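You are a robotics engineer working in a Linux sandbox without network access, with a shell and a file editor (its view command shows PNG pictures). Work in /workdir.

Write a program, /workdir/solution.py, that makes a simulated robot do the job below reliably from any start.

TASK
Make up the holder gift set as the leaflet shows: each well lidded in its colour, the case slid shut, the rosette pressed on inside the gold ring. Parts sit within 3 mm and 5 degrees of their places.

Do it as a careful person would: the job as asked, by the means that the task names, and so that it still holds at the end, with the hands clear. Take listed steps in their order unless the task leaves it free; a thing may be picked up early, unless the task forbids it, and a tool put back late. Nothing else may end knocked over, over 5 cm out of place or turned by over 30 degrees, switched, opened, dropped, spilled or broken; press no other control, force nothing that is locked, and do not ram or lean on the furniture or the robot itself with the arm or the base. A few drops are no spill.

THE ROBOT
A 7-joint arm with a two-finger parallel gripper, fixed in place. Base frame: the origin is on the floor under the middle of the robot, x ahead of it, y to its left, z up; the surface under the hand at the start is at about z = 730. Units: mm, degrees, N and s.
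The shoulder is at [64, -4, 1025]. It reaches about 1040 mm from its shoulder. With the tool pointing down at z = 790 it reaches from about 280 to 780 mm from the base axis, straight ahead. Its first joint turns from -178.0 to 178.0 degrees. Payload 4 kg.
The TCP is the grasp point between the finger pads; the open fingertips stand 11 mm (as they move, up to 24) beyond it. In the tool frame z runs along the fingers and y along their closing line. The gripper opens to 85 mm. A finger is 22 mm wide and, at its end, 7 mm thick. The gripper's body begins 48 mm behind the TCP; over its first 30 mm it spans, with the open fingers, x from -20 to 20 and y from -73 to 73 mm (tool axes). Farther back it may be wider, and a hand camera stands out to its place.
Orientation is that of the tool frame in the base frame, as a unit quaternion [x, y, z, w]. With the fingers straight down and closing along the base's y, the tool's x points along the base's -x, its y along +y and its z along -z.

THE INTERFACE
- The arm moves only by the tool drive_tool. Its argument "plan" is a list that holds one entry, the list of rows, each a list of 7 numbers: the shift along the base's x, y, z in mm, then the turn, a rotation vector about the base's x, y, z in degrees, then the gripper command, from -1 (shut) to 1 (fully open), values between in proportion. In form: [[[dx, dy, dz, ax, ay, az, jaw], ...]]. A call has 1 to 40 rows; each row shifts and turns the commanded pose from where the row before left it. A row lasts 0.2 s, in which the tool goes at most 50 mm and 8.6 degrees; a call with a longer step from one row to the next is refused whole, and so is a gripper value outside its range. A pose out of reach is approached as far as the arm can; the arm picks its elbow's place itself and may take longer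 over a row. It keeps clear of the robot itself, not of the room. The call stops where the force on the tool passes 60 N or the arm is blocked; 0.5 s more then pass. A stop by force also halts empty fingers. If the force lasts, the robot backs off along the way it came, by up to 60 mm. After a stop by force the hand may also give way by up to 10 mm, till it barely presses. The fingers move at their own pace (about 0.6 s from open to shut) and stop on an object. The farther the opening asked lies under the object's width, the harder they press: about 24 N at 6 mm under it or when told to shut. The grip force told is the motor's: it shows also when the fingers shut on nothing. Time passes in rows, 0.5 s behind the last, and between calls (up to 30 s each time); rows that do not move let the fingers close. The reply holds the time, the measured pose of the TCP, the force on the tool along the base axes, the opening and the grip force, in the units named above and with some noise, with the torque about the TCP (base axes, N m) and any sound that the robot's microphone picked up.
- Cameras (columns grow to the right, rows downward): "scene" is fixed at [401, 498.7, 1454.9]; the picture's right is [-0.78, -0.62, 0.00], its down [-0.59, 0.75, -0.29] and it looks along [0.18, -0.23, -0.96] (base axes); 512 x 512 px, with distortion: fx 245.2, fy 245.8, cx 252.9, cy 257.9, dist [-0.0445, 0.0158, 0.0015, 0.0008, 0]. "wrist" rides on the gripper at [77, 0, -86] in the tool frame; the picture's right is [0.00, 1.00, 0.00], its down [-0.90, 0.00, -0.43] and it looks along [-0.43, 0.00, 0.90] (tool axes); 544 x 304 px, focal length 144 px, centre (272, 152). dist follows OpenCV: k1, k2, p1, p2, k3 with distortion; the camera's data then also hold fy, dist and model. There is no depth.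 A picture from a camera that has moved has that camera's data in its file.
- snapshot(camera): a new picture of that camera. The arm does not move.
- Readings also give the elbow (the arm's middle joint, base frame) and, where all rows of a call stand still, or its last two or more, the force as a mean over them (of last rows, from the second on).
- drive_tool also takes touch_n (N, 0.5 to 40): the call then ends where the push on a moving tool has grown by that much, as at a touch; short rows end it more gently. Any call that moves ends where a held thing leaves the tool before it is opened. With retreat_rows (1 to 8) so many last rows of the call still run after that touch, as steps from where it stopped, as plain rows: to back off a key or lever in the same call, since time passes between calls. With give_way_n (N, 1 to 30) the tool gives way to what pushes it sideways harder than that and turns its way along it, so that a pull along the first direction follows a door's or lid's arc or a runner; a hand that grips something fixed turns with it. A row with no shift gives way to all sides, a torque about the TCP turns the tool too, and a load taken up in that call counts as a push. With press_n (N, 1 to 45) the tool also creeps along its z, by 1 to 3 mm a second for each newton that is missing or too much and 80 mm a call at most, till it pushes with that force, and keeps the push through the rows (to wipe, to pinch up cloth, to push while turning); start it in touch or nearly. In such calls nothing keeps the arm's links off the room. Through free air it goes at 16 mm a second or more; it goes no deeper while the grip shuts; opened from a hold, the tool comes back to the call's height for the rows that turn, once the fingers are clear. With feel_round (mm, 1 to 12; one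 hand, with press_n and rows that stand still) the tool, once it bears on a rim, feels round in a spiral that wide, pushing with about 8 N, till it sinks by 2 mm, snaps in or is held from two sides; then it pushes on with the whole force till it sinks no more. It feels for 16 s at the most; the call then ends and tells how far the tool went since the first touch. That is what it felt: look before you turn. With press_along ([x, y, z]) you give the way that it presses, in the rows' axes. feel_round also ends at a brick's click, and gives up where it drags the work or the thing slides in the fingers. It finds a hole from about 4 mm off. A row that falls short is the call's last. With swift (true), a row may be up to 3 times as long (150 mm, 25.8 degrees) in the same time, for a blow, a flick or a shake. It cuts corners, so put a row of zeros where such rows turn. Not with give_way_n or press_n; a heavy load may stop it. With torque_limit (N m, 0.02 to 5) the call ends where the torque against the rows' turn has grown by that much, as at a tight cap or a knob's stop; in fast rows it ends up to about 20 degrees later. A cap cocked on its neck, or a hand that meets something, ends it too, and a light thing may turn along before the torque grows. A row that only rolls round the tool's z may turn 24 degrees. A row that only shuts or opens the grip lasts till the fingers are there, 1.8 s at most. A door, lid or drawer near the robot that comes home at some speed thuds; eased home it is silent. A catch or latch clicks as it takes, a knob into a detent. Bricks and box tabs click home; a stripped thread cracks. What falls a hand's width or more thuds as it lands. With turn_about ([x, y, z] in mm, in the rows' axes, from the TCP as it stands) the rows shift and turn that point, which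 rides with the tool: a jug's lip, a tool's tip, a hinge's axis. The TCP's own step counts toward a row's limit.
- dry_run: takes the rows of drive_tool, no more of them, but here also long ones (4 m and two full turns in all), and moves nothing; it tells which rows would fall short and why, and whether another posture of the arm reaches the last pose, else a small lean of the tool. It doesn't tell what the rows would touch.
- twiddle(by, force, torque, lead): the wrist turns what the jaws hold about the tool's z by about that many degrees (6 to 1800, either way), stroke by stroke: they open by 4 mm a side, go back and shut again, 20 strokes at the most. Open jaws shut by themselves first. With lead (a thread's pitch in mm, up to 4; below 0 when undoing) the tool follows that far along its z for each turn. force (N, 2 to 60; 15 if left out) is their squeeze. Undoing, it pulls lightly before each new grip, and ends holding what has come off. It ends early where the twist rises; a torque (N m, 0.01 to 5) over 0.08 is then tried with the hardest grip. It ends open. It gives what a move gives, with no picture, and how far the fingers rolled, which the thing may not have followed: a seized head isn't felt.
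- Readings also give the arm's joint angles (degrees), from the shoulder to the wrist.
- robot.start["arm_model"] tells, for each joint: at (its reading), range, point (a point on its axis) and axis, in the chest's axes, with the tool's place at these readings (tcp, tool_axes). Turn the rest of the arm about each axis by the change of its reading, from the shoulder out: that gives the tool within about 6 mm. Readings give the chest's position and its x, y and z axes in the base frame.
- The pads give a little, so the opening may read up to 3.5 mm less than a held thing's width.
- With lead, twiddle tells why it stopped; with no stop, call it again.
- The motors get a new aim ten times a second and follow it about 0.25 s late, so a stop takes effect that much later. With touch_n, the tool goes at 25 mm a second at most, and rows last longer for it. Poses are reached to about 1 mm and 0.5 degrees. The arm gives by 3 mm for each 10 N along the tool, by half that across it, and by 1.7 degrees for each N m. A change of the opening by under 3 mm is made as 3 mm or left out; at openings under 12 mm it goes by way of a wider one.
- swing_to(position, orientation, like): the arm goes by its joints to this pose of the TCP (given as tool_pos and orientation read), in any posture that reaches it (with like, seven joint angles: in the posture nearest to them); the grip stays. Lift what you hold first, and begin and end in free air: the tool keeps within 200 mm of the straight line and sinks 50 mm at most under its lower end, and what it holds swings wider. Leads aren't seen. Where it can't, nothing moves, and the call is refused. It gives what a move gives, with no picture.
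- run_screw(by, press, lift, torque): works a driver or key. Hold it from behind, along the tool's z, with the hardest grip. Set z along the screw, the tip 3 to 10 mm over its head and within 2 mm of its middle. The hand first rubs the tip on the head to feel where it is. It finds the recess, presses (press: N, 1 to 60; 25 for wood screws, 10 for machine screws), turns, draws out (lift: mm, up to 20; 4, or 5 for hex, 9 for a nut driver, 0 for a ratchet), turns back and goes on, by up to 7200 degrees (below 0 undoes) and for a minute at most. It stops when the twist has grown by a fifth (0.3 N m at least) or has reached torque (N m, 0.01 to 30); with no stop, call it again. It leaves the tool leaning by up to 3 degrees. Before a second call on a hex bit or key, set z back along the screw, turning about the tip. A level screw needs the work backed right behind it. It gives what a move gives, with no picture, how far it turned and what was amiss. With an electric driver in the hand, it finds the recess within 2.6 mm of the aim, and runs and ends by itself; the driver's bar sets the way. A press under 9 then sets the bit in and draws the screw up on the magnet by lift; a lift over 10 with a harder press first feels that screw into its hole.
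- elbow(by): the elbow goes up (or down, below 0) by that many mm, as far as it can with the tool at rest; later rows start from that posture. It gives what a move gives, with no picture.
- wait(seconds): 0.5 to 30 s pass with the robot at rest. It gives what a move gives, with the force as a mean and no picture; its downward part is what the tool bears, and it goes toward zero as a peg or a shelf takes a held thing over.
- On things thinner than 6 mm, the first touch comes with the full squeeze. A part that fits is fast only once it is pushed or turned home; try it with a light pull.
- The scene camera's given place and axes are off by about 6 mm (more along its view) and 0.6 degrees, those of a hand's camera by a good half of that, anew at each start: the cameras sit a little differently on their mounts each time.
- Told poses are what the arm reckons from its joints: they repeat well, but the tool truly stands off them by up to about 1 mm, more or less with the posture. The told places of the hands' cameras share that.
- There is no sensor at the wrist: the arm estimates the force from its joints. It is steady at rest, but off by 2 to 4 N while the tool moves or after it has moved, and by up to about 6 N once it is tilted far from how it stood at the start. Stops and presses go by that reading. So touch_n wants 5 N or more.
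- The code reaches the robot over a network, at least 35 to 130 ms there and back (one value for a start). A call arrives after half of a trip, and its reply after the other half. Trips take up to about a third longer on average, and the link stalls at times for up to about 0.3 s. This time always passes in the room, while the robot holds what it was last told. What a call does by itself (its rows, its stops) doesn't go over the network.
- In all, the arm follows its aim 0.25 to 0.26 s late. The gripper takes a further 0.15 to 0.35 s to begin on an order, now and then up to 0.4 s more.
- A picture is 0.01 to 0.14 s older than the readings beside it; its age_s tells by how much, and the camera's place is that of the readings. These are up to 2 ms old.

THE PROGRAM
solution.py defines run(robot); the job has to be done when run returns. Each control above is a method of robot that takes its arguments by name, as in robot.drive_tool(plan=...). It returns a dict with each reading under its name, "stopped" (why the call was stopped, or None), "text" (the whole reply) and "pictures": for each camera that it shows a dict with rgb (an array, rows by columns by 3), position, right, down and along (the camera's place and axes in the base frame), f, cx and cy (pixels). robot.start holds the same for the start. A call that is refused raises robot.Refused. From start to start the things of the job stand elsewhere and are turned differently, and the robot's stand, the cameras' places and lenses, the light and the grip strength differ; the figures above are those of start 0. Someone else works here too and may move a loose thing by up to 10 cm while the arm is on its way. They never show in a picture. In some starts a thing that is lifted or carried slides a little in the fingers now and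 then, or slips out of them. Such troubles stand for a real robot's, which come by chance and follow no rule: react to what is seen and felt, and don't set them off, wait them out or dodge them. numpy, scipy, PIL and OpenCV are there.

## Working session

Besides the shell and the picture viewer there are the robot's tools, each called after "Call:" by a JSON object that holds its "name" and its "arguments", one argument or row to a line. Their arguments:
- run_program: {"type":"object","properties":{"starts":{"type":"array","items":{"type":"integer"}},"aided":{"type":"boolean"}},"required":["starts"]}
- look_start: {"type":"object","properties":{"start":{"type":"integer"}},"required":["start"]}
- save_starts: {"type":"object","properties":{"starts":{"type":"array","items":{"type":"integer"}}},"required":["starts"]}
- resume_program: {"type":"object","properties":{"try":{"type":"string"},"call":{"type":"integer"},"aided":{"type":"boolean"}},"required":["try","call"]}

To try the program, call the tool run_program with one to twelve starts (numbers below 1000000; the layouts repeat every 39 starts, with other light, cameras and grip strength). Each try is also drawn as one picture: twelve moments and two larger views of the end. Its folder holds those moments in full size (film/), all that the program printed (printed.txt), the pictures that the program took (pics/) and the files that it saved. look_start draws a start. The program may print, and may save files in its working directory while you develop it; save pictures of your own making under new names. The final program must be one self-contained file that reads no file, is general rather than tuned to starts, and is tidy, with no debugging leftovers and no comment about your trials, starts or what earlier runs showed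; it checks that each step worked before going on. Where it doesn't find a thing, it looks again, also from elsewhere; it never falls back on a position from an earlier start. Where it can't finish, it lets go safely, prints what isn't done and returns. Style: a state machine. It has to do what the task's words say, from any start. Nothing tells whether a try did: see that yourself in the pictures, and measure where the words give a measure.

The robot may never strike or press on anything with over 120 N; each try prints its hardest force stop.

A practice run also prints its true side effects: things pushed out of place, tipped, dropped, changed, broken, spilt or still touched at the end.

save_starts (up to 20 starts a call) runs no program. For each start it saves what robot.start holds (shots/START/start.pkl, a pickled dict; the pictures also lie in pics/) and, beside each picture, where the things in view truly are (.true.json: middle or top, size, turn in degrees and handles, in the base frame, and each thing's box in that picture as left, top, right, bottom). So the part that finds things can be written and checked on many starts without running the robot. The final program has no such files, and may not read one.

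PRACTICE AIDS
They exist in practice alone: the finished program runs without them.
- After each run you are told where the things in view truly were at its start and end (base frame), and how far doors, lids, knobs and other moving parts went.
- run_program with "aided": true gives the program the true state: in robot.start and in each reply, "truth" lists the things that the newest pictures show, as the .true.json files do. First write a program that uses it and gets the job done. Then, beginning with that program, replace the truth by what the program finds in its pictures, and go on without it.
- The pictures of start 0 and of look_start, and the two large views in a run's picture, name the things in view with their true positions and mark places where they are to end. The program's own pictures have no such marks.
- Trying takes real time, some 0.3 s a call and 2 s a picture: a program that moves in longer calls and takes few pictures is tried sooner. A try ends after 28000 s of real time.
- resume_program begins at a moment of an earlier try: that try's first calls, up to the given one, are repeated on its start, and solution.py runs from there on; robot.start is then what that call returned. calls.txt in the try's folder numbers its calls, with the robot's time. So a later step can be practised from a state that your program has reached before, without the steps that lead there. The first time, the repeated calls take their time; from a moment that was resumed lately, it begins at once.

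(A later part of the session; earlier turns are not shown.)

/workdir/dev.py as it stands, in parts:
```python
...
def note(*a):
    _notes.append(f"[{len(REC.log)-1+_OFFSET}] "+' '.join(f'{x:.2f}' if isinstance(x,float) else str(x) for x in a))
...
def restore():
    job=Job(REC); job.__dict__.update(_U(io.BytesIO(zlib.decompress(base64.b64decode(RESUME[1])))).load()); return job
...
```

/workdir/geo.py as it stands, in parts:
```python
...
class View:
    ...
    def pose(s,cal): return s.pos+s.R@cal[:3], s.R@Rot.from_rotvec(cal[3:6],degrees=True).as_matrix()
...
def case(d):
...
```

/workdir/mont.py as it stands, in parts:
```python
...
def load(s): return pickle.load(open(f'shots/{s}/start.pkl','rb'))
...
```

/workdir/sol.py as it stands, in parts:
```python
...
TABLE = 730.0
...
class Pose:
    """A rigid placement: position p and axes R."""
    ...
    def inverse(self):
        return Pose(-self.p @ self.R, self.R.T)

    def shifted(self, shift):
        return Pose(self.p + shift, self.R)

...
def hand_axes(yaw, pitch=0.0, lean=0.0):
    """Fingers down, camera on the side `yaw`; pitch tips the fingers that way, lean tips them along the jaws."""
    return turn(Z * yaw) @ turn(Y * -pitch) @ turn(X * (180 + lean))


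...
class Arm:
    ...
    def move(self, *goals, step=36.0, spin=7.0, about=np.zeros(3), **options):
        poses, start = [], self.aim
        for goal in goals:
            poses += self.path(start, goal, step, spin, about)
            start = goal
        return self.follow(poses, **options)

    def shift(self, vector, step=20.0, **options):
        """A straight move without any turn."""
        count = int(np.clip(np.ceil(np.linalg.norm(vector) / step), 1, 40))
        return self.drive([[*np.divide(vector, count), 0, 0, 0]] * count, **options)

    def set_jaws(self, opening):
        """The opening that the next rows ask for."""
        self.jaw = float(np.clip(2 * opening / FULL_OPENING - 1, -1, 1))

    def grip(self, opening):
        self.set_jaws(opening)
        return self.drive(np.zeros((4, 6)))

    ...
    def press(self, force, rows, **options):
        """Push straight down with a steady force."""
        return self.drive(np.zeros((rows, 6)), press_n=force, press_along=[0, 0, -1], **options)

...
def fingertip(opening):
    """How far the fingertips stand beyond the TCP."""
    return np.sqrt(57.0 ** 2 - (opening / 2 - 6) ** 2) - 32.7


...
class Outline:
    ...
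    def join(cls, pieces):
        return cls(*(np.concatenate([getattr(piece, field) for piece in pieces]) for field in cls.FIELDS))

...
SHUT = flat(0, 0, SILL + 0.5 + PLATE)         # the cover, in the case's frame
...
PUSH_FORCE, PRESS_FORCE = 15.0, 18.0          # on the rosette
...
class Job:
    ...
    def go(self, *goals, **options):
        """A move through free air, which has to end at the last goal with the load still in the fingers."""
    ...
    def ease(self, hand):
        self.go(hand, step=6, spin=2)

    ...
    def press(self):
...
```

```bash
cd /workdir && cat src/f_find.py; cat exp17.py exp18.py dev.py build.py
```

```text
# ---------------------------------------------------------------- finding things

def fretwork(cell):
    """How the cover's plate looks from above, roughly."""
    xs, ys = (np.arange(-int(half / cell), int(half / cell) + 1) * cell for half in (102, 48))
    points = np.array([(x, y, 0) for y in ys for x in xs])
    holes = sum(np.exp(-(((petal.inverse()(points) - (6.5, 0, 0)) / (4.5, 2.6, 1)) ** 2).sum(1)) for petal in PETALS)
    return -holes.reshape(len(ys), len(xs)).astype(np.float32)


FRETWORK_CELL = 1.5
FRETWORK = fretwork(FRETWORK_CELL)


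def match_fretwork(view, cover, slack):
    """The cover, slid in its own plane by up to `slack` to where the fretwork agrees best; scored by that."""
    image, clear, steps = view.plan(cover.pose, 102 + slack, FRETWORK_CELL)
    measure = image @ np.float32((0.8, 0.2, -0.7))
    margin = (len(steps) - len(FRETWORK)) // 2 - int(slack / FRETWORK_CELL)
    weight = clear.astype(np.float32)
    mean = cv2.GaussianBlur(measure * weight, (0, 0), 14) / (cv2.GaussianBlur(weight, (0, 0), 14) + 1e-3)
    scores = cv2.matchTemplate(((measure - mean) * weight)[margin:-margin], FRETWORK, cv2.TM_CCOEFF_NORMED)
    _, score, _, where = cv2.minMaxLoc(scores)
    shift = (where - (np.array(scores.shape[::-1]) - 1) / 2) * FRETWORK_CELL
    return Thing(COVER, cover.pose.nudged([*shift, 0, 0, 0, 0]), score)


def settle_cover(cover, view, blockers):
    """Fit a roughly known cover: by its rim, then by its fretwork, which also scores it."""
    cover = refine(cover, [view], (15, 15, 6, 4, 4, 5), (7, 5, 4, 3), blockers, COVER.face)
    cover = match_fretwork(view, cover, 24)
    if cover.score > 0.12:
        cover = refine(cover, [view], (4, 4, 5, 3, 3, 2), (3, 2, 2, 1.5), blockers)
    return match_fretwork(view, cover, 0)


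def lip_evidence(view, cover, blockers):
    """How well the rim, and the redder wood of the lip, agree with the cover lying this way round."""
    colours = view.colours(cover.pose([(LIP[0] + 5, y, LIP[2]) for y in range(-45, 46, 10)]), blockers)
    reddish = (colours[:, 1] < 0.72 * colours[:, 0]).sum() - 0.5 * len(colours)
    return reddish / 20 + refine(cover, [view], (0.1, 0, 0, 0, 0, 0), (2,), blockers, COVER.face).score


def find_covers(view, ground, radius, blockers):
    guesses = search(view, COVER, ground, radius, 4.0, 5, 0.4, blockers)
    guesses += [Thing(COVER, guess.pose @ Pose(R=turn(Y * slope))) for guess in guesses[:2] for slope in (-5, 5)]
    guesses += [guess.turned(180) for guess in guesses]
    best = max((settle_cover(guess, view, blockers) for guess in guesses), key=lambda cover: cover.score, default=None)
    if best is None or best.score < 0.5:
        return []
    local = ground.inverse() @ best.pose
    if local.tilt > 20 or abs(local.p[2] - COVER.rest) > 26:
        return []
    return [max((best, best.turned(180)), key=lambda cover: lip_evidence(view, cover, blockers))]


def rings(radii, z):
    return np.concatenate([Outline.ring((0, 0, z), radius, 1, BRIGHT, 20).point for radius in radii])


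def shades(colours):
    """Hue (-180 to 180), saturation and value."""
    hsv = cv2.cvtColor(np.maximum(colours, 0).reshape(1, -1, 3), cv2.COLOR_RGB2HSV).reshape(colours.shape)
    return wrap(hsv[..., 0]), hsv[..., 1], hsv[..., 2]


def bare(colours):
    _, saturation, value = shades(colours)
    return (saturation < 0.15) & (value > 0.55) & (value < 1.2)


def stands_on_table(view, thing, radius, blockers):
    """Tells a thing from a printed picture of it."""
    colours = view.colours(thing.pose(rings((radius, radius + 6), 0)), blockers + thing.solids)
    return len(colours) >= 8 and bare(colours).mean() > 0.4


def round_kind(view, pose, blockers):
    """Which of the round things has the colours seen at this pose."""
    points = pose(rings((10, 13, 16), DISC))
    colours = view.colours(points, blockers)
    if len(colours) < 20:
        return None
    hue, saturation, value = shades(colours)
    roughness = np.median(np.abs(np.diff(value)) / np.maximum(value[1:] + value[:-1], 0.01) * 2)
    hue, saturation, value = np.median([hue, saturation, value], axis=1)
    if -18 < hue < 12 and saturation > 0.4 and value > 0.6:
        return LIDS["red"]
    if 105 < hue < 165 and saturation > 0.24:
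        return LIDS["green"]
    if 39 < hue < 62 and saturation > 0.5 and roughness < 0.075 and value > 0.8:
        return LIDS["yellow"]
    if 35.5 < hue < 50 and saturation > 0.45 and roughness > 0.085:
        return ROSETTE
    return None


def find_lids(view, ground, radius, blockers):
    lids = []
    for kind in LIDS.values():
        for guess in search(view, kind, ground, radius, 2.0, 12, 0.55, blockers):
            lid = refine(guess, [view], (5, 5, 0, 0, 0, 0), (3, 2, 2), blockers, kind.face)
            if lid.score > 0.55 and round_kind(view, lid.pose, blockers + lid.solids[:1]) is kind:
                lids.append(lid)
    return [lid for lid in lids if stands_on_table(view, lid, 32, blockers)]


def off_colour(image, background):
    """How far the colour, whatever its brightness, is from that of the pixels marked as background."""
    tone = image / np.maximum(image.sum(2, keepdims=True), 0.05)
    return np.linalg.norm(tone - np.median(tone[background], axis=0), axis=2)


def centre_rosette(view, rosette):
    """Move the pose to the middle of the patch that differs in colour from the table."""
    pose = rosette.pose
    for _ in range(3):
        image, _, steps = view.plan(pose.shifted(Z * 7), 26, 0.5)
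        x, y = np.meshgrid(steps, steps)
        distance = np.hypot(x, y)
        contrast = off_colour(image, (distance > 24) & (distance < 26))
        patch = (distance < 13) | (distance < 25.5) & (contrast > 0.5 * np.median(contrast[distance < 17]))
        pose = pose.nudged([x[patch].mean(), y[patch].mean(), 0, 0, 0, 0])
    return Thing(ROSETTE, pose, rosette.score)


def rosette_on_cover(view, cover):
    """The rosette's place in the cover's frame, or None: the middle of a patch that is yellower or brighter than the wood."""
    image, clear, steps = view.plan(cover.pose.shifted(Z * 7), 105, 0.5)
    x, y = np.meshgrid(steps, steps)
    radius = np.hypot(x, y)
    around = (radius > 30) & (radius < 33)
    contrast, glare = off_colour(image, around), image[..., 1] / np.median(image[around][:, 1])
    wood = clear & (np.abs(y) < 52) & ((radius < 25) | (radius > 29.5))

    density = cv2.blur((wood & (contrast > 0.06) & (glare > 0.55)).astype(np.float32), (60, 60))
    _, most, _, spot = cv2.minMaxLoc(density)
    note("  density", most)  # DEV
    if most < 0.35:
        return None
    spot = steps[list(spot)]
    for _ in range(10):
        distance = np.hypot(x - spot[0], y - spot[1])
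        gold = (contrast > 0.5 * np.median(contrast[distance < 17])) | (glare > 1.2)
        patch = (distance < 17) | (distance < 24) & gold & wood
        spot = np.array([x[patch].mean(), y[patch].mean()])
    return np.r_[spot, 0]


def find_rosettes(view, ground, radius, blockers):
    guesses = search(view, ROSETTE, ground, radius, 2.0, 12, 0.6, blockers)
    return [centre_rosette(view, guess) for guess in guesses
            if round_kind(view, guess.pose, blockers) is ROSETTE and stands_on_table(view, guess, 32, blockers)]


def find_blocks(view, ground, radius, blockers):
    blocks = [refine(guess, [view], (5, 5, 0, 0, 0, 5), (3, 2, 2), blockers)
              for guess in search(view, BLOCK, ground, radius, 2.0, 6, 0.55, blockers)]
    return [block for block in blocks if block.score > 0.87 and stands_on_table(view, block, 58, blockers)]


def find_case(view):
    guesses = search(view, CASE, table_at(view.camera.p), 450, 3.5, 3, 0.4)
    cases = [refine(guess, [view], (15, 15, 8, 0, 0, 5), (5, 4, 3, 2, 2)) for guess in guesses]
    for case in sorted(cases, key=lambda case: -case.score):
        felt = view.colours(case.pose([(x, y, FELT) for x in (-35, 35) for y in range(-40, 41, 8)]), case.solids)
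        if case.score > 0.45 and len(felt) >= 6 and np.mean(felt[:, 1] < 0.45 * felt[:, 0]) > 0.7:
            return Thing(CASE, case.pose.levelled(TABLE))
    return None


def find_leaflets(view, bench, blockers):
    """Sheets that stand behind the case and face the robot."""
    leaflets = []
    for guess in search(view, LEAFLET, table_at(view.camera.p), 650, 6.0, 14, 0.6, blockers):
        local = bench.inverse() @ guess.pose
        paper = view.colours(guess.pose(SHEET([(x, 15, 0) for x in range(-200, 201, 10)])))
        table = view.colours(guess.pose([(x, -10, 0) for x in range(-200, 201, 10)]))
        if (abs(local.yaw) < 25 and CASE_SIZE[1] < local.p[1] < 350 and min(len(paper), len(table)) >= 10
                and bare(table).mean() > 0.5 and np.median(paper.min(1)) > 1.15 * np.median(table)):
            leaflets.append(refine(guess, [view], (40, 8, 0, 0, 0, 4), (8, 6, 4, 3, 2), blockers))
    return [leaflet for leaflet in leaflets if leaflet.score > 0.55]


def find_edge(view, bench):
    """The bench's frame, moved toward the robot as far as the clearest step from table to floor."""
    image, clear, steps = view.plan(bench, 450, 3.0)
    slope = np.gradient(cv2.GaussianBlur(image.mean(2), (0, 0), 1.0), axis=0)
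    steepness = [np.median(row[seen]) if seen.sum() > 60 and y < -CASE_SIZE[1] - 30 else 0 for row, seen, y in zip(slope, clear, steps)]
    return bench @ Pose(Y * steps[np.argmax(steepness)])


def distinct(things, apart):
    """Of things that lie closer than `apart`, only the best."""
    kept = []
    for thing in sorted(things, key=lambda thing: -thing.score):
        if all(gap(thing.pose.p, other.pose.p) > apart for other in kept):
            kept.append(thing)
    return kept


FINDERS = {BLOCK: find_blocks, COVER: find_covers, ROSETTE: find_rosettes, **dict.fromkeys(LIDS.values(), find_lids)}

def ros():
    r=REC.snapshot(camera='wrist'); t=[t for t in r['truth'] if 'rosette' in t['name']]
    return t and (t[0]['centre'],t[0]['tilt'],t[0]['yaw'])
def main(robot):
    job=restore(); arm=job.arm
    axes=arm.pose.R
    top=Pose(job.target.pose(Z*ROSETTE_SIZE[1])+Z*11*abs(axes[2,0])-axes[:,2]*fingertip(0),axes)
    arm.set_jaws(0); job.travel(top.shifted(Z*15),TABLE+125)
    for k in range(8):
        job.ease(top.shifted(Z*3)); arm.press(PRESS_FORCE,20); a=ros(); f=arm.force
        out=[]
        for dz in (4,3,2,2,2,8):
            arm.shift(Z*dz); r=ros(); out.append((round(arm.pose.p[2]-top.p[2],1),arm.force[2],r and r[0][2]))
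        print(k,a,f,out)
        if r and r[0][2]>812:
            print('STUCK',r)
            for op in (12,30,60,0):
                arm.grip(op); print(op,ros())
            job.ease(top.shifted(Z*3)); arm.press(8,5); print('down',ros(),arm.force)
            arm.grip(12); print('opened',ros(),arm.force); arm.shift(Z*20); print('up',ros())
            break

def ros():
    r=REC.snapshot(camera='wrist'); t=[t for t in r['truth'] if 'rosette' in t['name']]
    return t and (t[0]['centre'],t[0]['tilt'],t[0]['yaw'])
def main(robot):
    job=restore(); arm=job.arm; arm.note(robot.start); arm.set_jaws(48); C=job.bench.case.pose
    for k in range(4):
        arm.shift(C.R[:,0]*10,3); print(ros())
    arm.shift(Z*25,6); r=ros(); print('up',r)
    arm.set_jaws(0); axes=hand_axes(C.yaw+90); job.go(Pose(arm.pose.p+Z*30,axes))
    for k in range(14):
        top=Pose(np.array(r[0])+Z*10.5+C.R@(np.random.normal(size=3)*(1,1,0))-axes[:,2]*fingertip(0),axes)
        arm.set_jaws(0); job.go(top.shifted(Z*15)); job.ease(top.shifted(Z*3)); arm.press(PRESS_FORCE,20)
        arm.press(6,5); f=arm.force[2]; arm.grip(36); a=arm.pose.p[2]-top.p[2]; arm.shift(Z*25,6); r=ros(); print(k,f,round(a,1),r)
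        if r[0][2]>808: break

# ---- dev wrapper
import pickle as _pk
np.set_printoptions(suppress=True,precision=1,linewidth=200)
class _Rec:
    def __init__(s, r): s.r=r; s.start=r.start; s.Refused=r.Refused; s.log=[('start',{},r.start)]
    def __getattr__(s, n):
        def f(**kw):
            out=getattr(s.r,n)(**kw); s.log.append((n,kw,out))
            if out.get('stopped') and 'changed by as much' not in out['stopped']: note('   STOP',out['stopped'][:110])
            for l in out['text'].split('\n'):
                if l.startswith('sound') or 'heard' in l: note('   SOUND',l[:100])
            return out
        return f
_notes=[]
def note(*a):
    _notes.append(f"[{len(REC.log)-1+_OFFSET}] "+' '.join(f'{x:.2f}' if isinstance(x,float) else str(x) for x in a))
def describe(pivot, old, new):
    rel = pivot.inverse() @ new @ old.inverse() @ pivot
    return rel.p, turn_of(rel.R)
def truth(thing):
    key={'block':'block','cover':'sliding','rosette':'rosette','case':'case'}.get(thing.kind.name,'knobbed')
    mid={'block':(0,0,16.3),'cover':(4.6,0,5.5),'rosette':(0,0,10.5),'case':(0,0,36.5)}.get(thing.kind.name,(0,0,12.8))
    c=thing.pose(mid); ts=[t for t in (REC.log[-1][2].get('truth') or []) if key in t['name']]
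    if not ts: return ()
    t=min(ts,key=lambda t:np.linalg.norm(c-t['centre']))
    return 'ERR',turn(Z*45)@(c-t['centre']),'yaw %.1f'%wrap(thing.pose.yaw-t['yaw'],thing.kind.period or 1e-9),'tilt',t['tilt']
import io,base64,zlib,traceback
_G=globals(); _states={}; _OFFSET=0
_KINDS={k.name:k for k in [CASE,BLOCK,COVER,ROSETTE,LEAFLET,EDGE,*LIDS.values()]}
class _P(_pk.Pickler):
    def persistent_id(s,o):
        if isinstance(o,Kind): return 'K'+o.name
        if o is REC: return 'R'
        if isinstance(o,type) and _G.get(o.__name__) is o: return 'C'+o.__name__
class _U(_pk.Unpickler):
    def persistent_load(s,i): return _KINDS[i[1:]] if i[0]=='K' else REC if i=='R' else _G[i[1:]]
def checkpoint(job,state):
    note('==',state.__name__)
    f=io.BytesIO(); _P(f).dump({k:v for k,v in job.__dict__.items() if isinstance(v,Pose) or not callable(v)}); _states.setdefault(len(REC.log)-1+_OFFSET,[]).append((state.__name__,zlib.compress(f.getvalue())))
RESUME=None
def restore():
    job=Job(REC); job.__dict__.update(_U(io.BytesIO(zlib.decompress(base64.b64decode(RESUME[1])))).load()); return job
def main(robot):
    job=Job(robot)
    if RESUME:
        job=restore(); job.find_case=getattr(job,RESUME[0])
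    job.run()
def run(robot):
    global REC,_OFFSET
    REC=_Rec(robot)
    if RESUME: _OFFSET=RESUME[2]
    try: main(REC)
    finally:
        _pk.dump(REC.log,open('log.pkl','wb')); _pk.dump(_states,open('states.pkl','wb')); open('notes.txt','w').write('\n'.join(_notes)+'\n')
def ring_truth():
    t={x['name']:np.array(x['centre']) for x in REC.log[-1][2].get('truth') or []}
    if 'stick-on rosette' not in t or 'sliding fretwork lid' not in t: return ()
    return 'TRUE',(turn(Z*45)@(t['stick-on rosette']-t['sliding fretwork lid']))[:2]+(4.6,0)
import sys,glob,re,pickle,base64
parts=''.join(open(f).read() for f in sorted(glob.glob('src/*.py')))
extra=[]
for a in sys.argv[1:]:
    if a.endswith('.py'): extra.append(open(a).read())
    else:   # RUN:CALL[:STATE]
        run,call,*name=a.split(':'); st=pickle.load(open(f'runs/{run}/states.pkl','rb'))[int(call)]
        n,b=st[0] if not name else next((s for s in st if s[0]==name[0]),(name[0],st[0][1]))
        extra.append(f'\nRESUME=({n!r},{base64.b64encode(b)!r},{call})\n'); print('resume in',n)
clean=''.join(l for l in parts.splitlines(True) if not l.rstrip().endswith('# DEV'))
open('solution.py','w').write(''.join([parts]+extra) if extra else clean)
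open('sol.py','w').write(parts+'\ndef note(*a): pass\ndef describe(*a): return ()\ndef truth(*a): return ()\ndef ring_truth(): return ()\ndef checkpoint(*a): pass\n')
```

```bash
cd /workdir && cat > exp19.py <<'EOF'

def ros():
    r=REC.snapshot(camera='wrist'); t=[t for t in r['truth'] if 'rosette' in t['name']]
    return t and (t[0]['centre'],t[0]['tilt'],t[0]['yaw'])
def main(robot):
    job=restore(); arm=job.arm; arm.note(robot.start); C=job.bench.case.pose
    axes=arm.pose.R; r=ros(); print(r)
    for k in range(24):
        top=Pose(np.array(r[0])+Z*10.5+C.R@(np.random.normal(size=3)*(1,1,0))-axes[:,2]*fingertip(0),axes)
        arm.set_jaws(0); job.go(top.shifted(Z*15)); job.ease(top.shifted(Z*3)); arm.press(PRESS_FORCE,20)
        arm.press(6,5); f=arm.force[2]; arm.grip(36); a=arm.pose.p[2]-top.p[2]; arm.shift(Z*25,6); r=ros(); print(k,f,round(a,1),r)
        if r[0][2]>809: break
EOF
python3 build.py dev.py exp19.py 064_start20:290:press; grep -n "" runs/064_start20/notes.txt | tail -14
```

```text
resume in press
259:[324] == choose
260:[324] == hunt
261:[326] == choose
262:[326] == herd
263:[328] == choose
264:[328] == hunt
265:[330] == choose
266:[330] == herd
267:[332] == choose
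268:[332] == hunt
269:[334] == choose
270:[334] == herd
271:[336] == choose
272:[336] == finish
```

Call:
{"name": "resume_program", "arguments": {
  "try": "064_start20",
  "call": 290,
  "aided": true
}}

```text
start 20: the program ran to its end; ended at 704 s after 99 calls; force stops 0; side effects: set rosette is still touched; picture: runs/070_start20/film.png
truly, at the start (base frame, mm): waxed holder block middle [367.0, 494.0, 746.0], turned 69.0 degrees; waxed holder block middle [280.0, 342.0, 746.0], turned 27.0 degrees; waxed holder block middle [222.0, 515.0, 746.0], turned 26.0 degrees; knobbed lid middle [290.0, 239.0, 743.0], turned 17.0 degrees; knobbed lid middle [138.0, 312.0, 743.0], turned -48.0 degrees; knobbed lid middle [435.0, 93.0, 743.0], turned -25.0 degrees; knobbed lid middle [407.0, 215.0, 743.0], turned 107.0 degrees; knobbed lid middle [671.0, 215.0, 743.0], turned -60.0 degrees; knobbed lid middle [470.0, 159.0, 743.0], turned 143.0 degrees; sliding fretwork lid middle [593.0, 18.0, 743.0], turned 45.0 degrees; stick-on rosette middle [331.0, 576.0, 740.0], turned -62.0 degrees; presentation case middle [490.0, 320.0, 766.0], turned -45.0 degrees; wooden collar middle [65.0, 519.0, 754.0], turned -49.0 degrees
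truly, at the end (base frame, mm): waxed holder block middle [440.0, 370.0, 752.0], turned 45.0 degrees; waxed holder block middle [490.0, 322.0, 752.0], turned 45.0 degrees; waxed holder block middle [539.0, 271.0, 752.0], turned 45.0 degrees; knobbed lid middle [455.0, 386.0, 775.0], turned 16.0 degrees; knobbed lid middle [505.0, 337.0, 775.0], turned -93.0 degrees; knobbed lid middle [475.0, 306.0, 775.0], turned -7.0 degrees; knobbed lid middle [426.0, 355.0, 775.0], turned 123.0 degrees; sliding fretwork lid middle [525.0, 287.0, 802.0], turned -45.0 degrees; stick-on rosette middle [521.0, 289.0, 829.0], turned 135.0 degrees; presentation case middle [490.0, 321.0, 766.0], turned -45.0 degrees; leaflet middle [692.0, 504.0, 863.0], turned -44.0 degrees
([488.0, 320.0, 806.0], 0, 135.0)
0 5.8 -0.9 ([498.0, 312.0, 806.0], 0, 135.0)
1 5.4 -2.5 ([499.0, 310.0, 806.0], 0, 135.0)
2 5.1 -1.3 ([502.0, 307.0, 806.0], 0, 135.0)
3 6.6 0.0 ([503.0, 307.0, 806.0], 0, 135.0)
4 6.3 0.1 ([503.0, 307.0, 806.0], 0, 135.0)
5 6.4 0.1 ([503.0, 307.0, 806.0], 0, 135.0)
6 4.5 -2.4 ([505.0, 305.0, 806.0], 0, 135.0)
7 5.6 -1.3 ([501.0, 309.0, 806.0], 0, 135.0)
8 5.3 -0.7 ([510.0, 300.0, 806.0], 0, 135.0)
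9 4.6 -2.5 ([510.0, 300.0, 806.0], 0, 135.0)
10 5.7 -2.3 ([512.0, 299.0, 806.0], 0, 135.0)
11 5.9 -2.0 ([513.0, 298.0, 806.0], 0, 135.0)
12 6.3 -0.1 ([513.0, 297.0, 806.0], 0, 135.0)
13 4.6 -0.7 ([521.0, 289.0, 829.0], 1, 135.0)
```

```bash
cd /workdir && ls runs | tail -12; for r in 065 066 067 068 069; do for d in runs/${r}_*; do echo "== $d"; cut -c1-330 $d/printed.txt | head -30; done; done
```

```text
064_start23
064_start24
064_start25
064_start26
064_start27
064_start28
065_start20
066_start23
067_start23
068_start23
069_start23
070_start20
== runs/065_start20
0 ([489.0, 321.0, 806.0], 0, 135.0) [-1.7 -3.  17.2] [(np.float64(-0.9), np.float64(10.3), 806.0), (np.float64(-0.8), np.float64(7.0), 806.0), (np.float64(-0.7), np.float64(3.2), 806.0), (np.float64(1.3), np.float64(1.2), 806.0), (np.float64(3.6), np.float64(1.6), 806.0), (np.float64(11.5), np.float64(0.3), 806.0)]
1 ([489.0, 321.0, 806.0], 0, 135.0) [-3.2 -3.4 18. ] [(np.float64(-0.8), np.float64(11.4), 806.0), (np.float64(-0.7), np.float64(6.6), 806.0), (np.float64(-0.6), np.float64(3.0), 806.0), (np.float64(0.6), np.float64(1.2), 806.0), (np.float64(3.3), np.float64(0.0), 806.0), (np.float64(10.5), np.float64(0.2), 806.0)]
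2 ([489.0, 321.0, 806.0], 0, 135.0) [-2.4 -1.8 18.6] [(np.float64(-0.7), np.float64(10.1), 806.0), (np.float64(-0.6), np.float64(7.0), 806.0), (np.float64(-0.5), np.float64(3.3), 806.0), (np.float64(1.6), np.float64(2.0), 806.0), (np.float64(3.7), np.float64(2.3), 806.0), (np.float64(12.4), np.float64(0.4), 806.0)]
3 ([489.0, 321.0, 806.0], 0, 135.0) [-3.1 -3.  17.6] [(np.float64(-1.0), np.float64(10.9), 806.0), (np.float64(-0.9), np.float64(7.6), 806.0), (np.float64(-0.9), np.float64(4.5), 806.0), (np.float64(0.4), np.float64(2.8), 806.0), (np.float64(2.7), np.float64(2.4), 806.0), (np.float64(11.2), np.float64(0.8), 806.0)]
4 ([489.0, 321.0, 806.0], 0, 135.0) [-1.3 -3.3 17.8] [(np.float64(-1.0), np.float64(12.1), 806.0), (np.float64(-0.9), np.float64(9.1), 806.0), (np.float64(-0.8), np.float64(5.0), 806.0), (np.float64(1.4), np.float64(3.3), 809.0), (np.float64(4.0), np.float64(0.6), 811.0), (np.float64(11.9), np.float64(1.8), 819.0)]
STUCK ([489.0, 321.0, 819.0], 0, 135.0)
12 ([484.0, 326.0, 818.0], 1, 135.0)
30 ([478.0, 332.0, 819.0], 1, 135.0)
60 ([468.0, 343.0, 824.0], 1, 135.0)
0 ([489.0, 321.0, 819.0], 0, 134.0)
down ([489.0, 322.0, 806.0], 0, 134.0) [-0.9 -1.1  7.3]
opened ([489.0, 322.0, 806.0], 0, 134.0) [0.3 0.6 1.7]
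up ([489.0, 322.0, 806.0], 0, 134.0)
== runs/066_start23
released ([561.0, 395.0, 810.0], 9, -137.0) [562.2 395.6 824.1]
up ([560.0, 394.0, 813.0], 20, -137.0) 831.5
up ([560.0, 394.0, 816.0], 29, -138.0) 838.2
up ([561.0, 395.0, 818.0], 39, -140.0) 845.1
up ([561.0, 397.0, 820.0], 53, -142.0) 851.9
wait ([561.0, 397.0, 820.0], 53, -142.0)
wait ([561.0, 397.0, 820.0], 53, -142.0)
wait ([561.0, 397.0, 820.0], 53, -143.0)
down ([557.0, 399.0, 810.0], 10, -151.0) [1.2 0.2 1.5]
wider ([560.0, 402.0, 810.0], 11, -151.0) [1.2 0.3 1.4]
up ([562.0, 402.0, 819.0], 51, -156.0)
== runs/067_start23
  squeeze 40.7 0.6
repinch ([561.0, 395.0, 810.0], 9, -138.0) ([560.0, 394.0, 814.0], 23, -138.0)
  squeeze 40.7 0.1
[ 0.3 -0.3 -3.2] [ 0.3 -0.9  4.3]
lower ([560.0, 396.0, 808.0], 5, -140.0) ([559.0, 395.0, 812.0], 18, -141.0)
  squeeze 40.7 0.0
[1.3 0.3 2.2] 1.1 ([556.0, 395.0, 810.0], 9, -145.0)
lever ([559.0, 397.0, 810.0], 10, -144.0) ([558.0, 397.0, 815.0], 25, -146.0)
  squeeze 40.7 0.0
  squeeze 40.0 0.0
  squeeze 40.0 0.0
  squeeze 38.7 0.1
deeper ([557.0, 400.0, 810.0], 10, -155.0) ([556.0, 400.0, 814.0], 25, -157.0)
rub ([558.0, 401.0, 806.0], 0, -157.0) ([558.0, 401.0, 806.0], 0, -157.0)
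== runs/068_start23
[ 0.1  0.2 -4.1] [-0.1 -0.6  4.5]
lower ([558.0, 393.0, 808.0], 5, -138.0) ([557.0, 391.0, 812.0], 17, -139.0)
([558.0, 394.0, 808.0], 5, -138.0) [ 2.8 -1.8  4.7]
([559.0, 394.0, 808.0], 5, -140.0) [0.8 0.3 3.9]
rub ([559.0, 394.0, 808.0], 5, -141.0) ([557.0, 392.0, 813.0], 18, -141.0)
([556.0, 393.0, 808.0], 5, -142.0) [1.9 0.9 4.6]
ruby ([556.0, 393.0, 808.0], 5, -142.0) ([558.0, 395.0, 812.0], 16, -142.0)
([555.0, 395.0, 808.0], 5, -140.0) [ 1.2 -0.2  3.4]
rub4 ([556.0, 394.0, 808.0], 5, -146.0) ([555.0, 394.0, 813.0], 20, -146.0)
stir ([557.0, 396.0, 808.0], 5, -150.0) ([554.0, 395.0, 812.0], 16, -150.0)
== runs/069_start23
([565.0, 392.0, 810.0], 10, -151.0)
([571.0, 386.0, 810.0], 10, -155.0)
([579.0, 379.0, 810.0], 10, -154.0)
([586.0, 372.0, 809.0], 9, -155.0)
up ([587.0, 371.0, 819.0], 49, -159.0)
Traceback (most recent call last):
  File "solution.py", line 2177, in run
    try: main(REC)
         ~~~~^^^^^
  File "solution.py", line 2193, in main
    arm.set_jaws(0); axes=hand_axes(C.yaw+90); job.go(Pose(arm.pose.p+Z*30,axes))
                                               ~~~~~~^^^^^^^^^^^^^^^^^^^^^^^^^^^^
  File "solution.py", line 1436, in go
    self.check_grip()
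    ~~~~~~~~~~~~~~~^^
  File "solution.py", line 1430, in check_grip
    raise Lost
<run_path>.Lost
```

```bash
cd /workdir && python3 - <<'EOF'
import pickle
log=pickle.load(open('runs/070_start20/log.pkl','rb'))
r=log[-1][2]
print(r['text'][:1500]); print([t for t in r['truth'] if 'rosette' in t['name']])
EOF
ls runs/070_start20 runs/070_start20/pics | tail -30
```

```text
taken
[{'name': 'stick-on rosette', 'centre': [521.0, 289.0, 829.0], 'size': [44.0, 44.0, 21.0], 'yaw': 135.0, 'tilt': 1, 'foot_top_z': [818.0, 840.0]}]
336_wrist.json
336_wrist.png
343_wrist.json
343_wrist.png
350_wrist.json
350_wrist.png
358_wrist.json
358_wrist.png
365_wrist.json
365_wrist.png
373_wrist.json
373_wrist.png
380_wrist.json
380_wrist.png
387_wrist.json
387_wrist.png
395_wrist.json
395_wrist.png
402_wrist.json
402_wrist.png
410_wrist.json
410_wrist.png
417_wrist.json
417_wrist.png
424_wrist.json
424_wrist.png
432_wrist.json
432_wrist.png
439_wrist.json
439_wrist.png
```

```bash
cd /workdir && grep -l "press(" exp*.py; for d in runs/04[6-9]_* runs/05[0-3]_*; do echo "== $d $(wc -l < $d/printed.txt)"; done; for d in runs/050_* runs/051_* runs/049_*; do echo "== $d"; cut -c1-260 $d/printed.txt | head -40; done
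```

```text
exp10.py
exp11.py
exp13.py
exp14.py
exp17.py
exp18.py
exp19.py
exp8.py
== runs/046_start13 0
== runs/047_start6 12
== runs/048_start6 0
== runs/049_start1 0
== runs/050_start1 0
== runs/051_start10 0
== runs/051_start11 3
== runs/051_start12 0
== runs/051_start14 2
== runs/051_start15 0
== runs/051_start16 10
== runs/051_start18 11
== runs/051_start9 0
== runs/052_start15 15
== runs/053_start15 0
== runs/050_start1
== runs/051_start10
== runs/051_start11
Stopped: the cover lies where the fingers can't get at it
Not done: case slid shut
Not done: rosette pressed on
== runs/051_start12
== runs/051_start14
Stopped: no success with: rosette pressed on
Not done: rosette pressed on
== runs/051_start15
== runs/051_start16
Stopped: no block is to be seen
Not done: block in pocket 3
Not done: red lid on the far well of block 1
Not done: yellow lid on the far well of block 2
Not done: green lid on the far well of block 3
Not done: yellow lid on the near well of block 1
Not done: green lid on the near well of block 2
Not done: red lid on the near well of block 3
Not done: case slid shut
Not done: rosette pressed on
== runs/051_start18
Stopped: no block is to be seen
Not done: block in pocket 2
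Not done: block in pocket 3
Not done: red lid on the far well of block 1
Not done: yellow lid on the far well of block 2
Not done: green lid on the far well of block 3
Not done: yellow lid on the near well of block 1
Not done: green lid on the near well of block 2
Not done: red lid on the near well of block 3
Not done: case slid shut
Not done: rosette pressed on
== runs/051_start9
== runs/049_start1
```

```bash
cd /workdir && cat exp13.py exp14.py; tail -40 runs/050_start1/notes.txt | cut -c1-250; for d in runs/03[4-5]_* runs/04[0-5]_*; do echo "== $d"; cut -c1-200 $d/printed.txt | head -14; done
```

```text
def main(r):
    job=restore(); arm=job.arm; F=job.bench.case.pose
    def get(name): return [t for t in r.log[-1][2]['truth'] if name in t['name']][0]
    r.snapshot(camera='wrist')
    def tr():
        t=get('rosette'); ring=F.inverse()(get('slid')['centre'])-(4.6,0,0)
        return (F.inverse()(t['centre'])-ring)[:2],t['tilt'],wrap(t['yaw']+45),'ring',ring[:2]
    def ring(): return (F.inverse()(get('slid')['centre'])-(4.6,0,0))*(1,1,0)+Z*SHUT.p[2]
    def squeeze(yaw,by=0):
        a=F@Pose(ring()+Z*(3+fingertip(39)),hand_axes(yaw)); arm.set_jaws(54)
        arm.move(arm.aim.shifted(Z*max(0,TABLE+125-arm.aim.p[2])),a.shifted(Z*30)); r.snapshot(camera='wrist'); arm.move(a,step=6)
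        arm.grip(43); arm.grip(37.5); note('  squeezed',arm.opening,arm.squeeze,*tr())
        if by: arm.move(Pose(a.p,turn(Z*by)@a.R),spin=4)
        arm.grip(50); note('  free',*tr()); arm.shift(Z*30)
    def probe(sign):
        c=ring(); way=X*sign; op=12
        arm.set_jaws(op); a=F@Pose(c-way*33+Z*(3+fingertip(op)),hand_axes(0))
        arm.move(arm.aim.shifted(Z*max(0,TABLE+125-arm.aim.p[2])),a.shifted(Z*30)); r.snapshot(camera='wrist'); arm.move(a,step=6)
        arm.shift(F.R@way*8,1); o=r.wait(seconds=0.5); note('  probe',F.inverse()(arm.pose.p),F.R.T@o['wrist_force'],*tr())
        arm.shift(F.R@way*-8); arm.shift(Z*30)
    def press(f):
        arm.set_jaws(0); top=F@Pose(ring()+Z*(21+fingertip(0)),hand_axes(90))
        arm.move(top.shifted(Z*15)); arm.move(top.shifted(Z*3),step=5); arm.press(f,30); note('press',f,arm.pose.p-top.p,arm.force,*tr()); arm.shift(Z*20)
    for goal in (180,135,90,45,0):
        now=tr()[2]; y0=90+wrap(now+22.5-90,45)
        squeeze(y0-90); now=tr()[2]; by=wrap(goal-now); y0=90+wrap(now+22.5-90-by/2*0,45)
        squeeze(y0,by); squeeze(22.5); squeeze(112.5); press(14); probe(-1)

def main(r):
    job=restore(); arm=job.arm; F=job.bench.case.pose
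    def get(name): return [t for t in r.log[-1][2]['truth'] if name in t['name']][0]
    r.snapshot(camera='wrist')
    def tr():
        t=get('rosette'); ring=F.inverse()(get('slid')['centre'])-(4.6,0,0)
        return (F.inverse()(t['centre'])-ring)[:2],t['tilt'],wrap(t['yaw']+45),'ring',ring[:2]
    def ros(): return (F.inverse()(get('rosette')['centre']))*(1,1,0)+Z*SHUT.p[2]
    def probe(way,depth):
        c=ros(); op=12
        arm.set_jaws(op); a=F@Pose(c-way*35+Z*(3+fingertip(op)),hand_axes(heading(way)%180))
        arm.move(arm.aim.shifted(Z*max(0,TABLE+125-arm.aim.p[2])),a.shifted(Z*30)); r.snapshot(camera='wrist'); arm.move(a,step=6)
        o=r.wait(seconds=0.5); note('  before',way,F.R.T@o['wrist_force'],*tr())
        arm.shift(F.R@way*3.5,1)
        for k in range(depth):
            arm.shift(F.R@way*1.2); o=r.wait(seconds=0.5); note('  probe',F.inverse()(arm.pose.p)-c,F.R.T@o['wrist_force'],*tr())
        arm.shift(F.R@way*-8); arm.shift(Z*30)
    def press(f):
        arm.set_jaws(0); top=F@Pose(ros()+Z*(21+fingertip(0)),hand_axes(90))
        arm.move(top.shifted(Z*15)); arm.move(top.shifted(Z*3),step=5); arm.press(f,20); note('press',f,arm.pose.p-top.p,arm.force,*tr(), r.log[-1][2]['text'][-200:].replace('\n','|')); arm.shift(Z*20)
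    probe(-X,3); probe(X,3); probe(-X,3); probe(Y,3); probe(-Y,3)
    for f in (8,16,24,30):
        press(f); 
        if f in (8,24): probe(Y,3); probe(-Y,3)
        else: probe(-Y,3); probe(Y,3)
[304]   before [-0. -1. -0.] [0.  0.  0.8] [ 3.2 -0. ] 0 -162.00 ring [-0.5  0.7]
[307]   probe [ 0.  30.1 27.1] [-0.  1.  0.] [ 3.2 -0. ] 0 -162.00 ring [-0.5  0.7]
[309]   probe [-0.1 29.4 27.5] [-0.1  0.9  0.1] [ 3.2 -0. ] 0 -162.00 ring [-1.2 -0.1]
[311]   probe [-0.4 28.1 27.1] [-0.4  1.4 -0.1] [ 3.2 -0. ] 0 -162.00 ring [-0.5 -0.8]
[316] press 8 [ 0.3  0.6 -1.1] [-2.4 -1.1  7.4] [ 3.2 -0. ] 0 -162.00 ring [-0.5 -0.8] bow: [383.0, 92.9, 1277.9]|joints allow a turn about the tool's z of: [220.0, -200.0]|chest position: [-0.1, -0.2, 1024.5]|chest axes: [[1.0, 0.0, 0.0002], [0.0, 1
[321]   before [0. 1. 0.] [-0.1 -0.4  1. ] [ 3.2 -0. ] 0 -162.00 ring [-0.5 -0.8]
[324]   probe [ -0.2 -30.2  27.5] [-0.3 -0.1 -0.1] [ 3.2 -0. ] 0 -162.00 ring [-0.5 -0.8]
[326]   probe [  0.1 -28.7  27.8] [-0.1 -0.3 -0.4] [ 3.2 -0. ] 0 -162.00 ring [-0.5  0.7]
[328]   probe [  0.3 -28.1  27.9] [ 0.3 -2.3  0.4] [ 3.2 -0. ] 0 -162.00 ring [-0.5  0.7]
[334]   before [-0. -1. -0.] [-0.6 -0.5  0.9] [ 3.2 -0. ] 0 -162.00 ring [-0.5  0.7]
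[337]   probe [-0.1 30.  27.5] [-1.2 -0.5 -1.1] [ 3.2 -0. ] 0 -162.00 ring [-0.5  0.7]
[339]   probe [-0.2 29.  27.7] [-1.9 -0.9 -1.3] [ 3.2 -0. ] 0 -162.00 ring [-0.5  0.7]
[341]   probe [-0.7 27.8 27.5] [-2.1 -0.4 -1.3] [ 3.2 -0. ] 0 -162.00 ring [-0.5 -0.8]
[346] press 16 [ 1.   0.6 -1.2] [-3.5 -2.1 15.7] [ 3.2 -0. ] 0 -162.00 ring [-0.5 -0.8] bow: [381.8, 92.8, 1278.9]|joints allow a turn about the tool's z of: [220.0, -200.0]|chest position: [-0.2, -0.3, 1024.5]|chest axes: [[1.0, 0.0, 0.0003], [0.0, 
[351]   before [-0. -1. -0.] [-0.8 -0.1 -0.1] [ 3.2 -0. ] 0 -162.00 ring [-0.5 -0.8]
[354]   probe [-0.9 31.  27.7] [-0.   0.3 -0.4] [ 3.2 -0. ] 0 -162.00 ring [-0.5 -0.8]
[356]   probe [-0.5 29.3 27.7] [-0.5  0.1 -1.2] [ 3.2 -0. ] 0 -162.00 ring [-0.5 -0.8]
[358]   probe [-0.7 28.6 27.8] [-1.1  1.4 -0.1] [ 3.2 -0. ] 0 -162.00 ring [-0.5 -0.8]
[364]   before [0. 1. 0.] [-0.5 -1.2  0.7] [ 3.2 -0. ] 0 -162.00 ring [-0.5 -0.8]
[367]   probe [ -0.4 -30.4  27.1] [ 0.5 -2.3 -0.6] [ 3.2 -0. ] 0 -162.00 ring [-0.5 -0.8]
[369]   probe [  0.2 -29.6  27.1] [-0.3 -2.3 -0.9] [ 3.2 -0. ] 0 -162.00 ring [-0.5 -0.8]
[371]   probe [  0.2 -28.4  27.3] [ 0.4 -3.  -0.1] [ 3.2 -0. ] 0 -162.00 ring [-0.5  0.7]
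[376] press 24 [ 1.2  0.5 -1.4] [-7.  -4.1 23.6] [ 3.2 -0. ] 0 -162.00 ring [-0.5  0.7] bow: [382.0, 96.1, 1279.0]|joints allow a turn about the tool's z of: [220.0, -200.0]|chest position: [-0.4, -0.4, 1024.5]|chest axes: [[1.0, 0.0, 0.0006], [0.0, 
[381]   before [0. 1. 0.] [-0.2 -0.6  1.3] [ 3.2 -0. ] 0 -162.00 ring [-0.5  0.7]
[384]   probe [  0.1 -31.2  27.2] [-0.7 -1.7 -0.4] [ 3.2 -0. ] 0 -162.00 ring [-0.5  0.7]
[386]   probe [  0.4 -29.8  27.4] [ 0.1 -2.7 -0.3] [ 3.2 -0. ] 0 -162.00 ring [-0.5  0.7]
[388]   probe [  0.7 -29.5  27.4] [-1.1 -4.3 -0.3] [ 3.2 -0. ] 0 -162.00 ring [-0.5  0.7]
[394]   before [-0. -1. -0.] [-0.5  0.5  0.5] [ 3.2 -0. ] 0 -162.00 ring [-0.5  0.7]
[397]   probe [-0.3 30.4 27.4] [-0.3  0.7 -1. ] [ 3.2 -0. ] 0 -162.00 ring [-0.5  0.7]
[399]   probe [-0.2 29.3 27.3] [-0.8  0.6 -1.3] [ 3.2 -0. ] 0 -162.00 ring [-0.5  0.7]
[401]   probe [-0.5 27.8 27.5] [-0.7  0.8 -0.6] [ 3.2 -0. ] 0 -162.00 ring [-0.5 -0.8]
[406] press 30 [ 1.   1.4 -1.6] [-7.2 -4.  30.4] [2.5 0.7] 0 -162.00 ring [ 0.2 -0. ] bow: [379.1, 97.8, 1281.1]|joints allow a turn about the tool's z of: [220.0, -200.0]|chest position: [-0.9, -0.4, 1024.8]|chest axes: [[1.0, 0.0, 0.0007], [0.0, 1.
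[411]   before [-0. -1. -0.] [0.2 0.4 0.7] [2.5 0.7] 0 -162.00 ring [ 0.2 -0. ]
[414]   probe [ 0.2 29.6 27.9] [-0.2  0.9 -0.9] [2.5 0.7] 0 -162.00 ring [ 0.2 -0. ]
[416]   probe [-0.4 28.9 27.8] [-0.1  0.7 -1. ] [2.5 0.7] 0 -162.00 ring [ 0.2 -0. ]
[418]   probe [-0.5 27.6 28. ] [-0.1  1.8 -0.9] [3.9 0.7] 0 -162.00 ring [-0.5 -0.8]
[424]   before [0. 1. 0.] [-0.9  0.6  1.9] [3.9 0.7] 0 -162.00 ring [-0.5 -0.8]
[427]   probe [ -0.  -30.3  27.1] [-0.3 -0.7 -0.7] [3.9 0.7] 0 -162.00 ring [-0.5 -0.8]
[429]   probe [  0.5 -28.8  27.2] [-0.4 -1.6  0.1] [3.9 0.7] 0 -162.00 ring [-0.5  0.7]
[431]   probe [  0.6 -28.6  27. ] [-0.3 -3.2  0.7] [3.9 0.7] 0 -162.00 ring [-0.5  0.7]
== runs/034_start0
start tcp [-638.   -98.8   22.6] 35.7 3.1 [-1.4, 0.7, -1.1]   (array([-640.1,  -90.4,    9. ]), [745.0, 766.0], 112.0, 0)
over tcp [  2.6  -5.2 127.5] 35.7 3.3 [-1.5, -0.1, -0.2]   (array([  1.2,   0.8, 113. ]), [845.0, 873.0], 112.0, 8)
near tcp [ 1.9 -4.7 35.2] 35.7 3.4 [-0.7, -0.5, -0.3]   (array([ 0.5,  1.5, 21. ]), [752.0, 781.0], 113.0, 8)
touch tcp [ 2.3 -4.1 23.4] 35.7 3.4 [-1.2, -0.3, 1.0]   (array([0.5, 1.5, 9. ]), [741.0, 769.0], 113.0, 8)
open tcp [ 2.4 -4.4 23.6] 48.4 0.0 [-1.4, -0.5, -0.2]   (array([1.2, 0.8, 5. ]), [739.0, 763.0], 113.0, 4)
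up tcp [ 1.9 -4.1 68.4] 48.4 0.2 [-0.9, 1.2, -1.2]   (array([1.2, 0.8, 5. ]), [739.0, 763.0], 113.0, 4)
unpressed tcp [ 1.9 -4.1 68.4] 48.4 0.2 [-0.9, 1.2, -1.2]   (array([1.2, 0.8, 5. ]), [739.0, 763.0], 113.0, 4)
  shoved tcp [  0.9 -10.7  22.8] 56.3 0.0 [-0.3, 1.4, 0.0]   (array([1.2, 0.8, 5. ]), [739.0, 763.0], 113.0, 4)
c tcp [ 1.5 -7.1 67.4] 56.3 0.0 [-1.0, 0.9, 0.5]   (array([1.2, 0.8, 5. ]), [739.0, 763.0], 113.0, 4)
press 5 tcp [ 1.4  0.9 40.1] 0.0 14.3 [-1.9, 0.0, 1.8] stopped in row 24: the force o  (array([1.2, 0.8, 5. ]), [739.0, 764.0], 113.0, 4)
t: 75.5
tool_pos: [687.2, 110.0, 786.1]
orientation: [0.924, -0.383, -0.003, 0.001]
wrist_force: [-1.9, 0.0, 1.8]
== runs/035_start0
  shoved tcp [  1.4 -14.6  24.9] 56.0 0.0 [0.9, 1.7, 0.6]  [] (array([ 0.5, -4.2, 11. ]), [739.0, 764.0], 112.0, 4)
free tcp [ 0.4 -4.5 47. ] 0.0 19.4 [-1.2, 0.0, 2.2]  [] (array([ 0.5, -4.2, 11. ]), [739.0, 764.0], 112.0, 4)
press 3 tcp [ 0.7 -4.  45.5] 0.0 13.6 [-0.6, 0.2, 2.2]  [] (array([ 0.5, -4.2, 10. ]), [739.0, 764.0], 112.0, 4)
  shoved tcp [-0.1 10.2 24.9] 56.3 0.9 [-1.4, -1.7, 0.8]  [] (array([ 0.5, -1.4, 10. ]), [739.0, 764.0], 112.0, 4)
free tcp [ 0.2 -1.3 47.1] 0.0 17.8 [-1.0, -0.6, 0.5]  [] (array([ 0.5, -1.4, 10. ]), [739.0, 764.0], 112.0, 4)
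press 5 tcp [ 0.7 -0.6 45.3] 0.0 13.5 [-1.2, 0.2, 3.8]  [] (array([ 1.2, -0.6, 10. ]), [739.0, 763.0], 112.0, 4)
  shoved tcp [  0.9 -14.6  24.9] 56.0 0.1 [0.2, 0.8, -0.6]  [] (array([ 0.5, -4.2, 11. ]), [739.0, 764.0], 112.0, 4)
free tcp [ 0.2 -3.9 47.1] 0.0 17.5 [0.0, 0.5, 0.7]  [] (array([ 0.5, -4.2, 11. ]), [739.0, 764.0], 112.0, 4)
press 7 tcp [ 1.1 -3.  44.9] 0.0 13.8 [-1.5, -0.2, 6.8]  [] (array([ 1.2, -3.5, 10. ]), [739.0, 763.0], 112.0, 4)
  shoved tcp [ 1.2 10.2 25.2] 56.8 0.2 [-1.1, -0.8, -0.6]  [] (array([ 0.5, -1.4, 10. ]), [739.0, 764.0], 112.0, 4)
free tcp [ 0.7 -0.7 47.2] 0.0 17.6 [-1.0, 0.2, 0.2]  [] (array([ 0.5, -1.4, 11. ]), [739.0, 764.0], 112.0, 4)
press 10 tcp [ 0.9 -0.3 45. ] 0.0 14.0 [-2.2, -1.3, 10.1]  [] (array([ 1.2, -0.6, 10. ]), [739.0, 763.0], 112.0, 3)
  shoved tcp [  1.1 -14.8  25.9] 56.8 0.2 [-0.5, 0.6, 0.8]  [] (array([ 0.5, -2.8, 10. ]), [739.0, 764.0], 112.0, 4)
free tcp [ 0.2 -3.6 46.5] 0.0 13.6 [-0.9, -0.2, -0.9]  [] (array([ 0.5, -2.8, 11. ]), [739.0, 764.0], 112.0, 4)
== runs/040_start13
== runs/041_start0
Stopped: no cover is to be seen
Not done: case slid shut
Not done: rosette pressed on
== runs/041_start13
== runs/042_start1
== runs/042_start2
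== runs/042_start3
== runs/042_start4
== runs/042_start5
Stopped: no success with: rosette pressed on
Not done: rosette pressed on
== runs/042_start6
== runs/042_start7
Stopped: the arm is blocked
Not done: rosette pressed on
== runs/042_start8
== runs/043_start5
== runs/044_start1
== runs/045_start13
```

```bash
cd /workdir && for d in runs/064_start2[1-8]; do echo $d; grep -E "ring |== press" $d/notes.txt | cut -c1-160 | head -3; done
```

```text
runs/064_start21
[282]   ring [ 1.6 -0.7  0. ] False ERR [0.5 0.5 1.3] yaw -4.1 tilt 0 TRUE [ 1.1 -0.7]
[282] == press
[289]   ring [ 1.6 -0.7  0. ] True ERR [0.7 0.4 1.1] yaw -4.2 tilt 0 TRUE [ 1.8 -1.4]
runs/064_start22
[285]   ring [-0.2 -2.   0. ] False ERR [-0.1 -1.4  1.2] yaw -2.1 tilt 0 TRUE [-1.1 -1.4]
[285] == press
[292]   ring [-0.1 -2.   0. ] True ERR [ 0.1 -2.4  1.2] yaw -2.1 tilt 0 TRUE [-0.3 -0.7]
runs/064_start23
runs/064_start24
[268]   ring [0.5 1.1 0. ] False ERR [ 0.5 -1.   0.9] yaw -0.0 tilt 0 TRUE [0.4 1.4]
[268] == press
[275]   ring [0.5 1.2 0. ] True ERR [ 0.5 -0.7  0.8] yaw -0.0 tilt 0 TRUE [-0.3  0.7]
runs/064_start25
[311]   ring [-0.7 -1.3  0. ] False ERR [-0.3 -0.5  1.5] yaw 0.8 tilt 0 TRUE [ 0.4 -0. ]
[311] == press
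[318]   ring [ 0.1 -1.4  0. ] True ERR [ 0.2 -0.5  1.2] yaw 0.8 tilt 0 TRUE [-0.3 -0.7]
runs/064_start26
[283]   ring [ 0.1 -1.5  0. ] False ERR [0.  0.  1.2] yaw -11.9 tilt 0 TRUE [-0.3 -0.7]
[283] == press
[290]   ring [ 0.7 -1.5  0. ] True ERR [0.6 0.4 1. ] yaw -11.9 tilt 0 TRUE [-0.3 -0.7]
runs/064_start27
[295]   ring [ 0.2 -1.7  0. ] False ERR [ 0.7 -0.5  0.9] yaw 1.9 tilt 0 TRUE [-0.3 -0.7]
[295] == press
[302]   ring [-0.  -1.7  0. ] True ERR [0.5 0.  1. ] yaw 1.9 tilt 0 TRUE [-1.1 -1.4]
runs/064_start28
[287]   ring [-1.  -0.9  0. ] False ERR [-1.9  0.6  1.1] yaw -9.8 tilt 0 TRUE [-1.1 -1.4]
[287] == press
[294]   ring [-1.1 -0.6  0. ] True ERR [-2.5  0.3  0.9] yaw -9.9 tilt 0 TRUE [-0.3 -0.7]
```

```bash
cd /workdir && cat > exp20.py <<'EOF'

def main(r):
    job=restore(); arm=job.arm; arm.note(r.start); F=job.bench.case.pose
    def get(name): return [t for t in r.log[-1][2]['truth'] if name in t['name']][0]
    r.snapshot(camera='wrist')
    def ros(): return F.inverse()(get('rosette')['centre'])
    def probe(way,depth):
        c=ros()*(1,1,0)+Z*SHUT.p[2]; op=12
        arm.set_jaws(op); a=F@Pose(c-way*34+Z*(3+fingertip(op)),hand_axes(90))
        arm.move(arm.aim.shifted(Z*max(0,TABLE+125-arm.aim.p[2])),a.shifted(Z*30)); arm.move(a,step=6)
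        arm.shift(F.R@way*2,1); out=[]
        for k in range(depth):
            arm.shift(F.R@way*1.0); o=r.wait(seconds=0.5); r.snapshot(camera='wrist'); f=F.R.T@o['wrist_force']
            out.append('%.1f/%.1f'%(-f@way,(ros()-c)@way))
            if (ros()-c)@way>2.6: break
        print('  probe',way[1],' '.join(out))
        arm.shift(F.R@way*-8); arm.shift(Z*30); r.snapshot(camera='wrist')
    def press(f):
        arm.set_jaws(0); top=F@Pose(ros()*(1,1,0)+Z*(SHUT.p[2]+21+fingertip(0)),hand_axes(90))
        arm.move(top.shifted(Z*15)); arm.move(top.shifted(Z*3),step=5); arm.press(f,20); a=arm.force; arm.shift(Z*20); r.snapshot(camera='wrist'); print('press',f,a,ros())
    def toward(): return -Y if ros()[1]>0 else Y
    for f in (18,0,8,0,30,0,18,0,30,0):
        if f: press(f)
        probe(toward(),14)
EOF
python3 build.py dev.py exp20.py 064_start25:311:press
```

```text
resume in press
```

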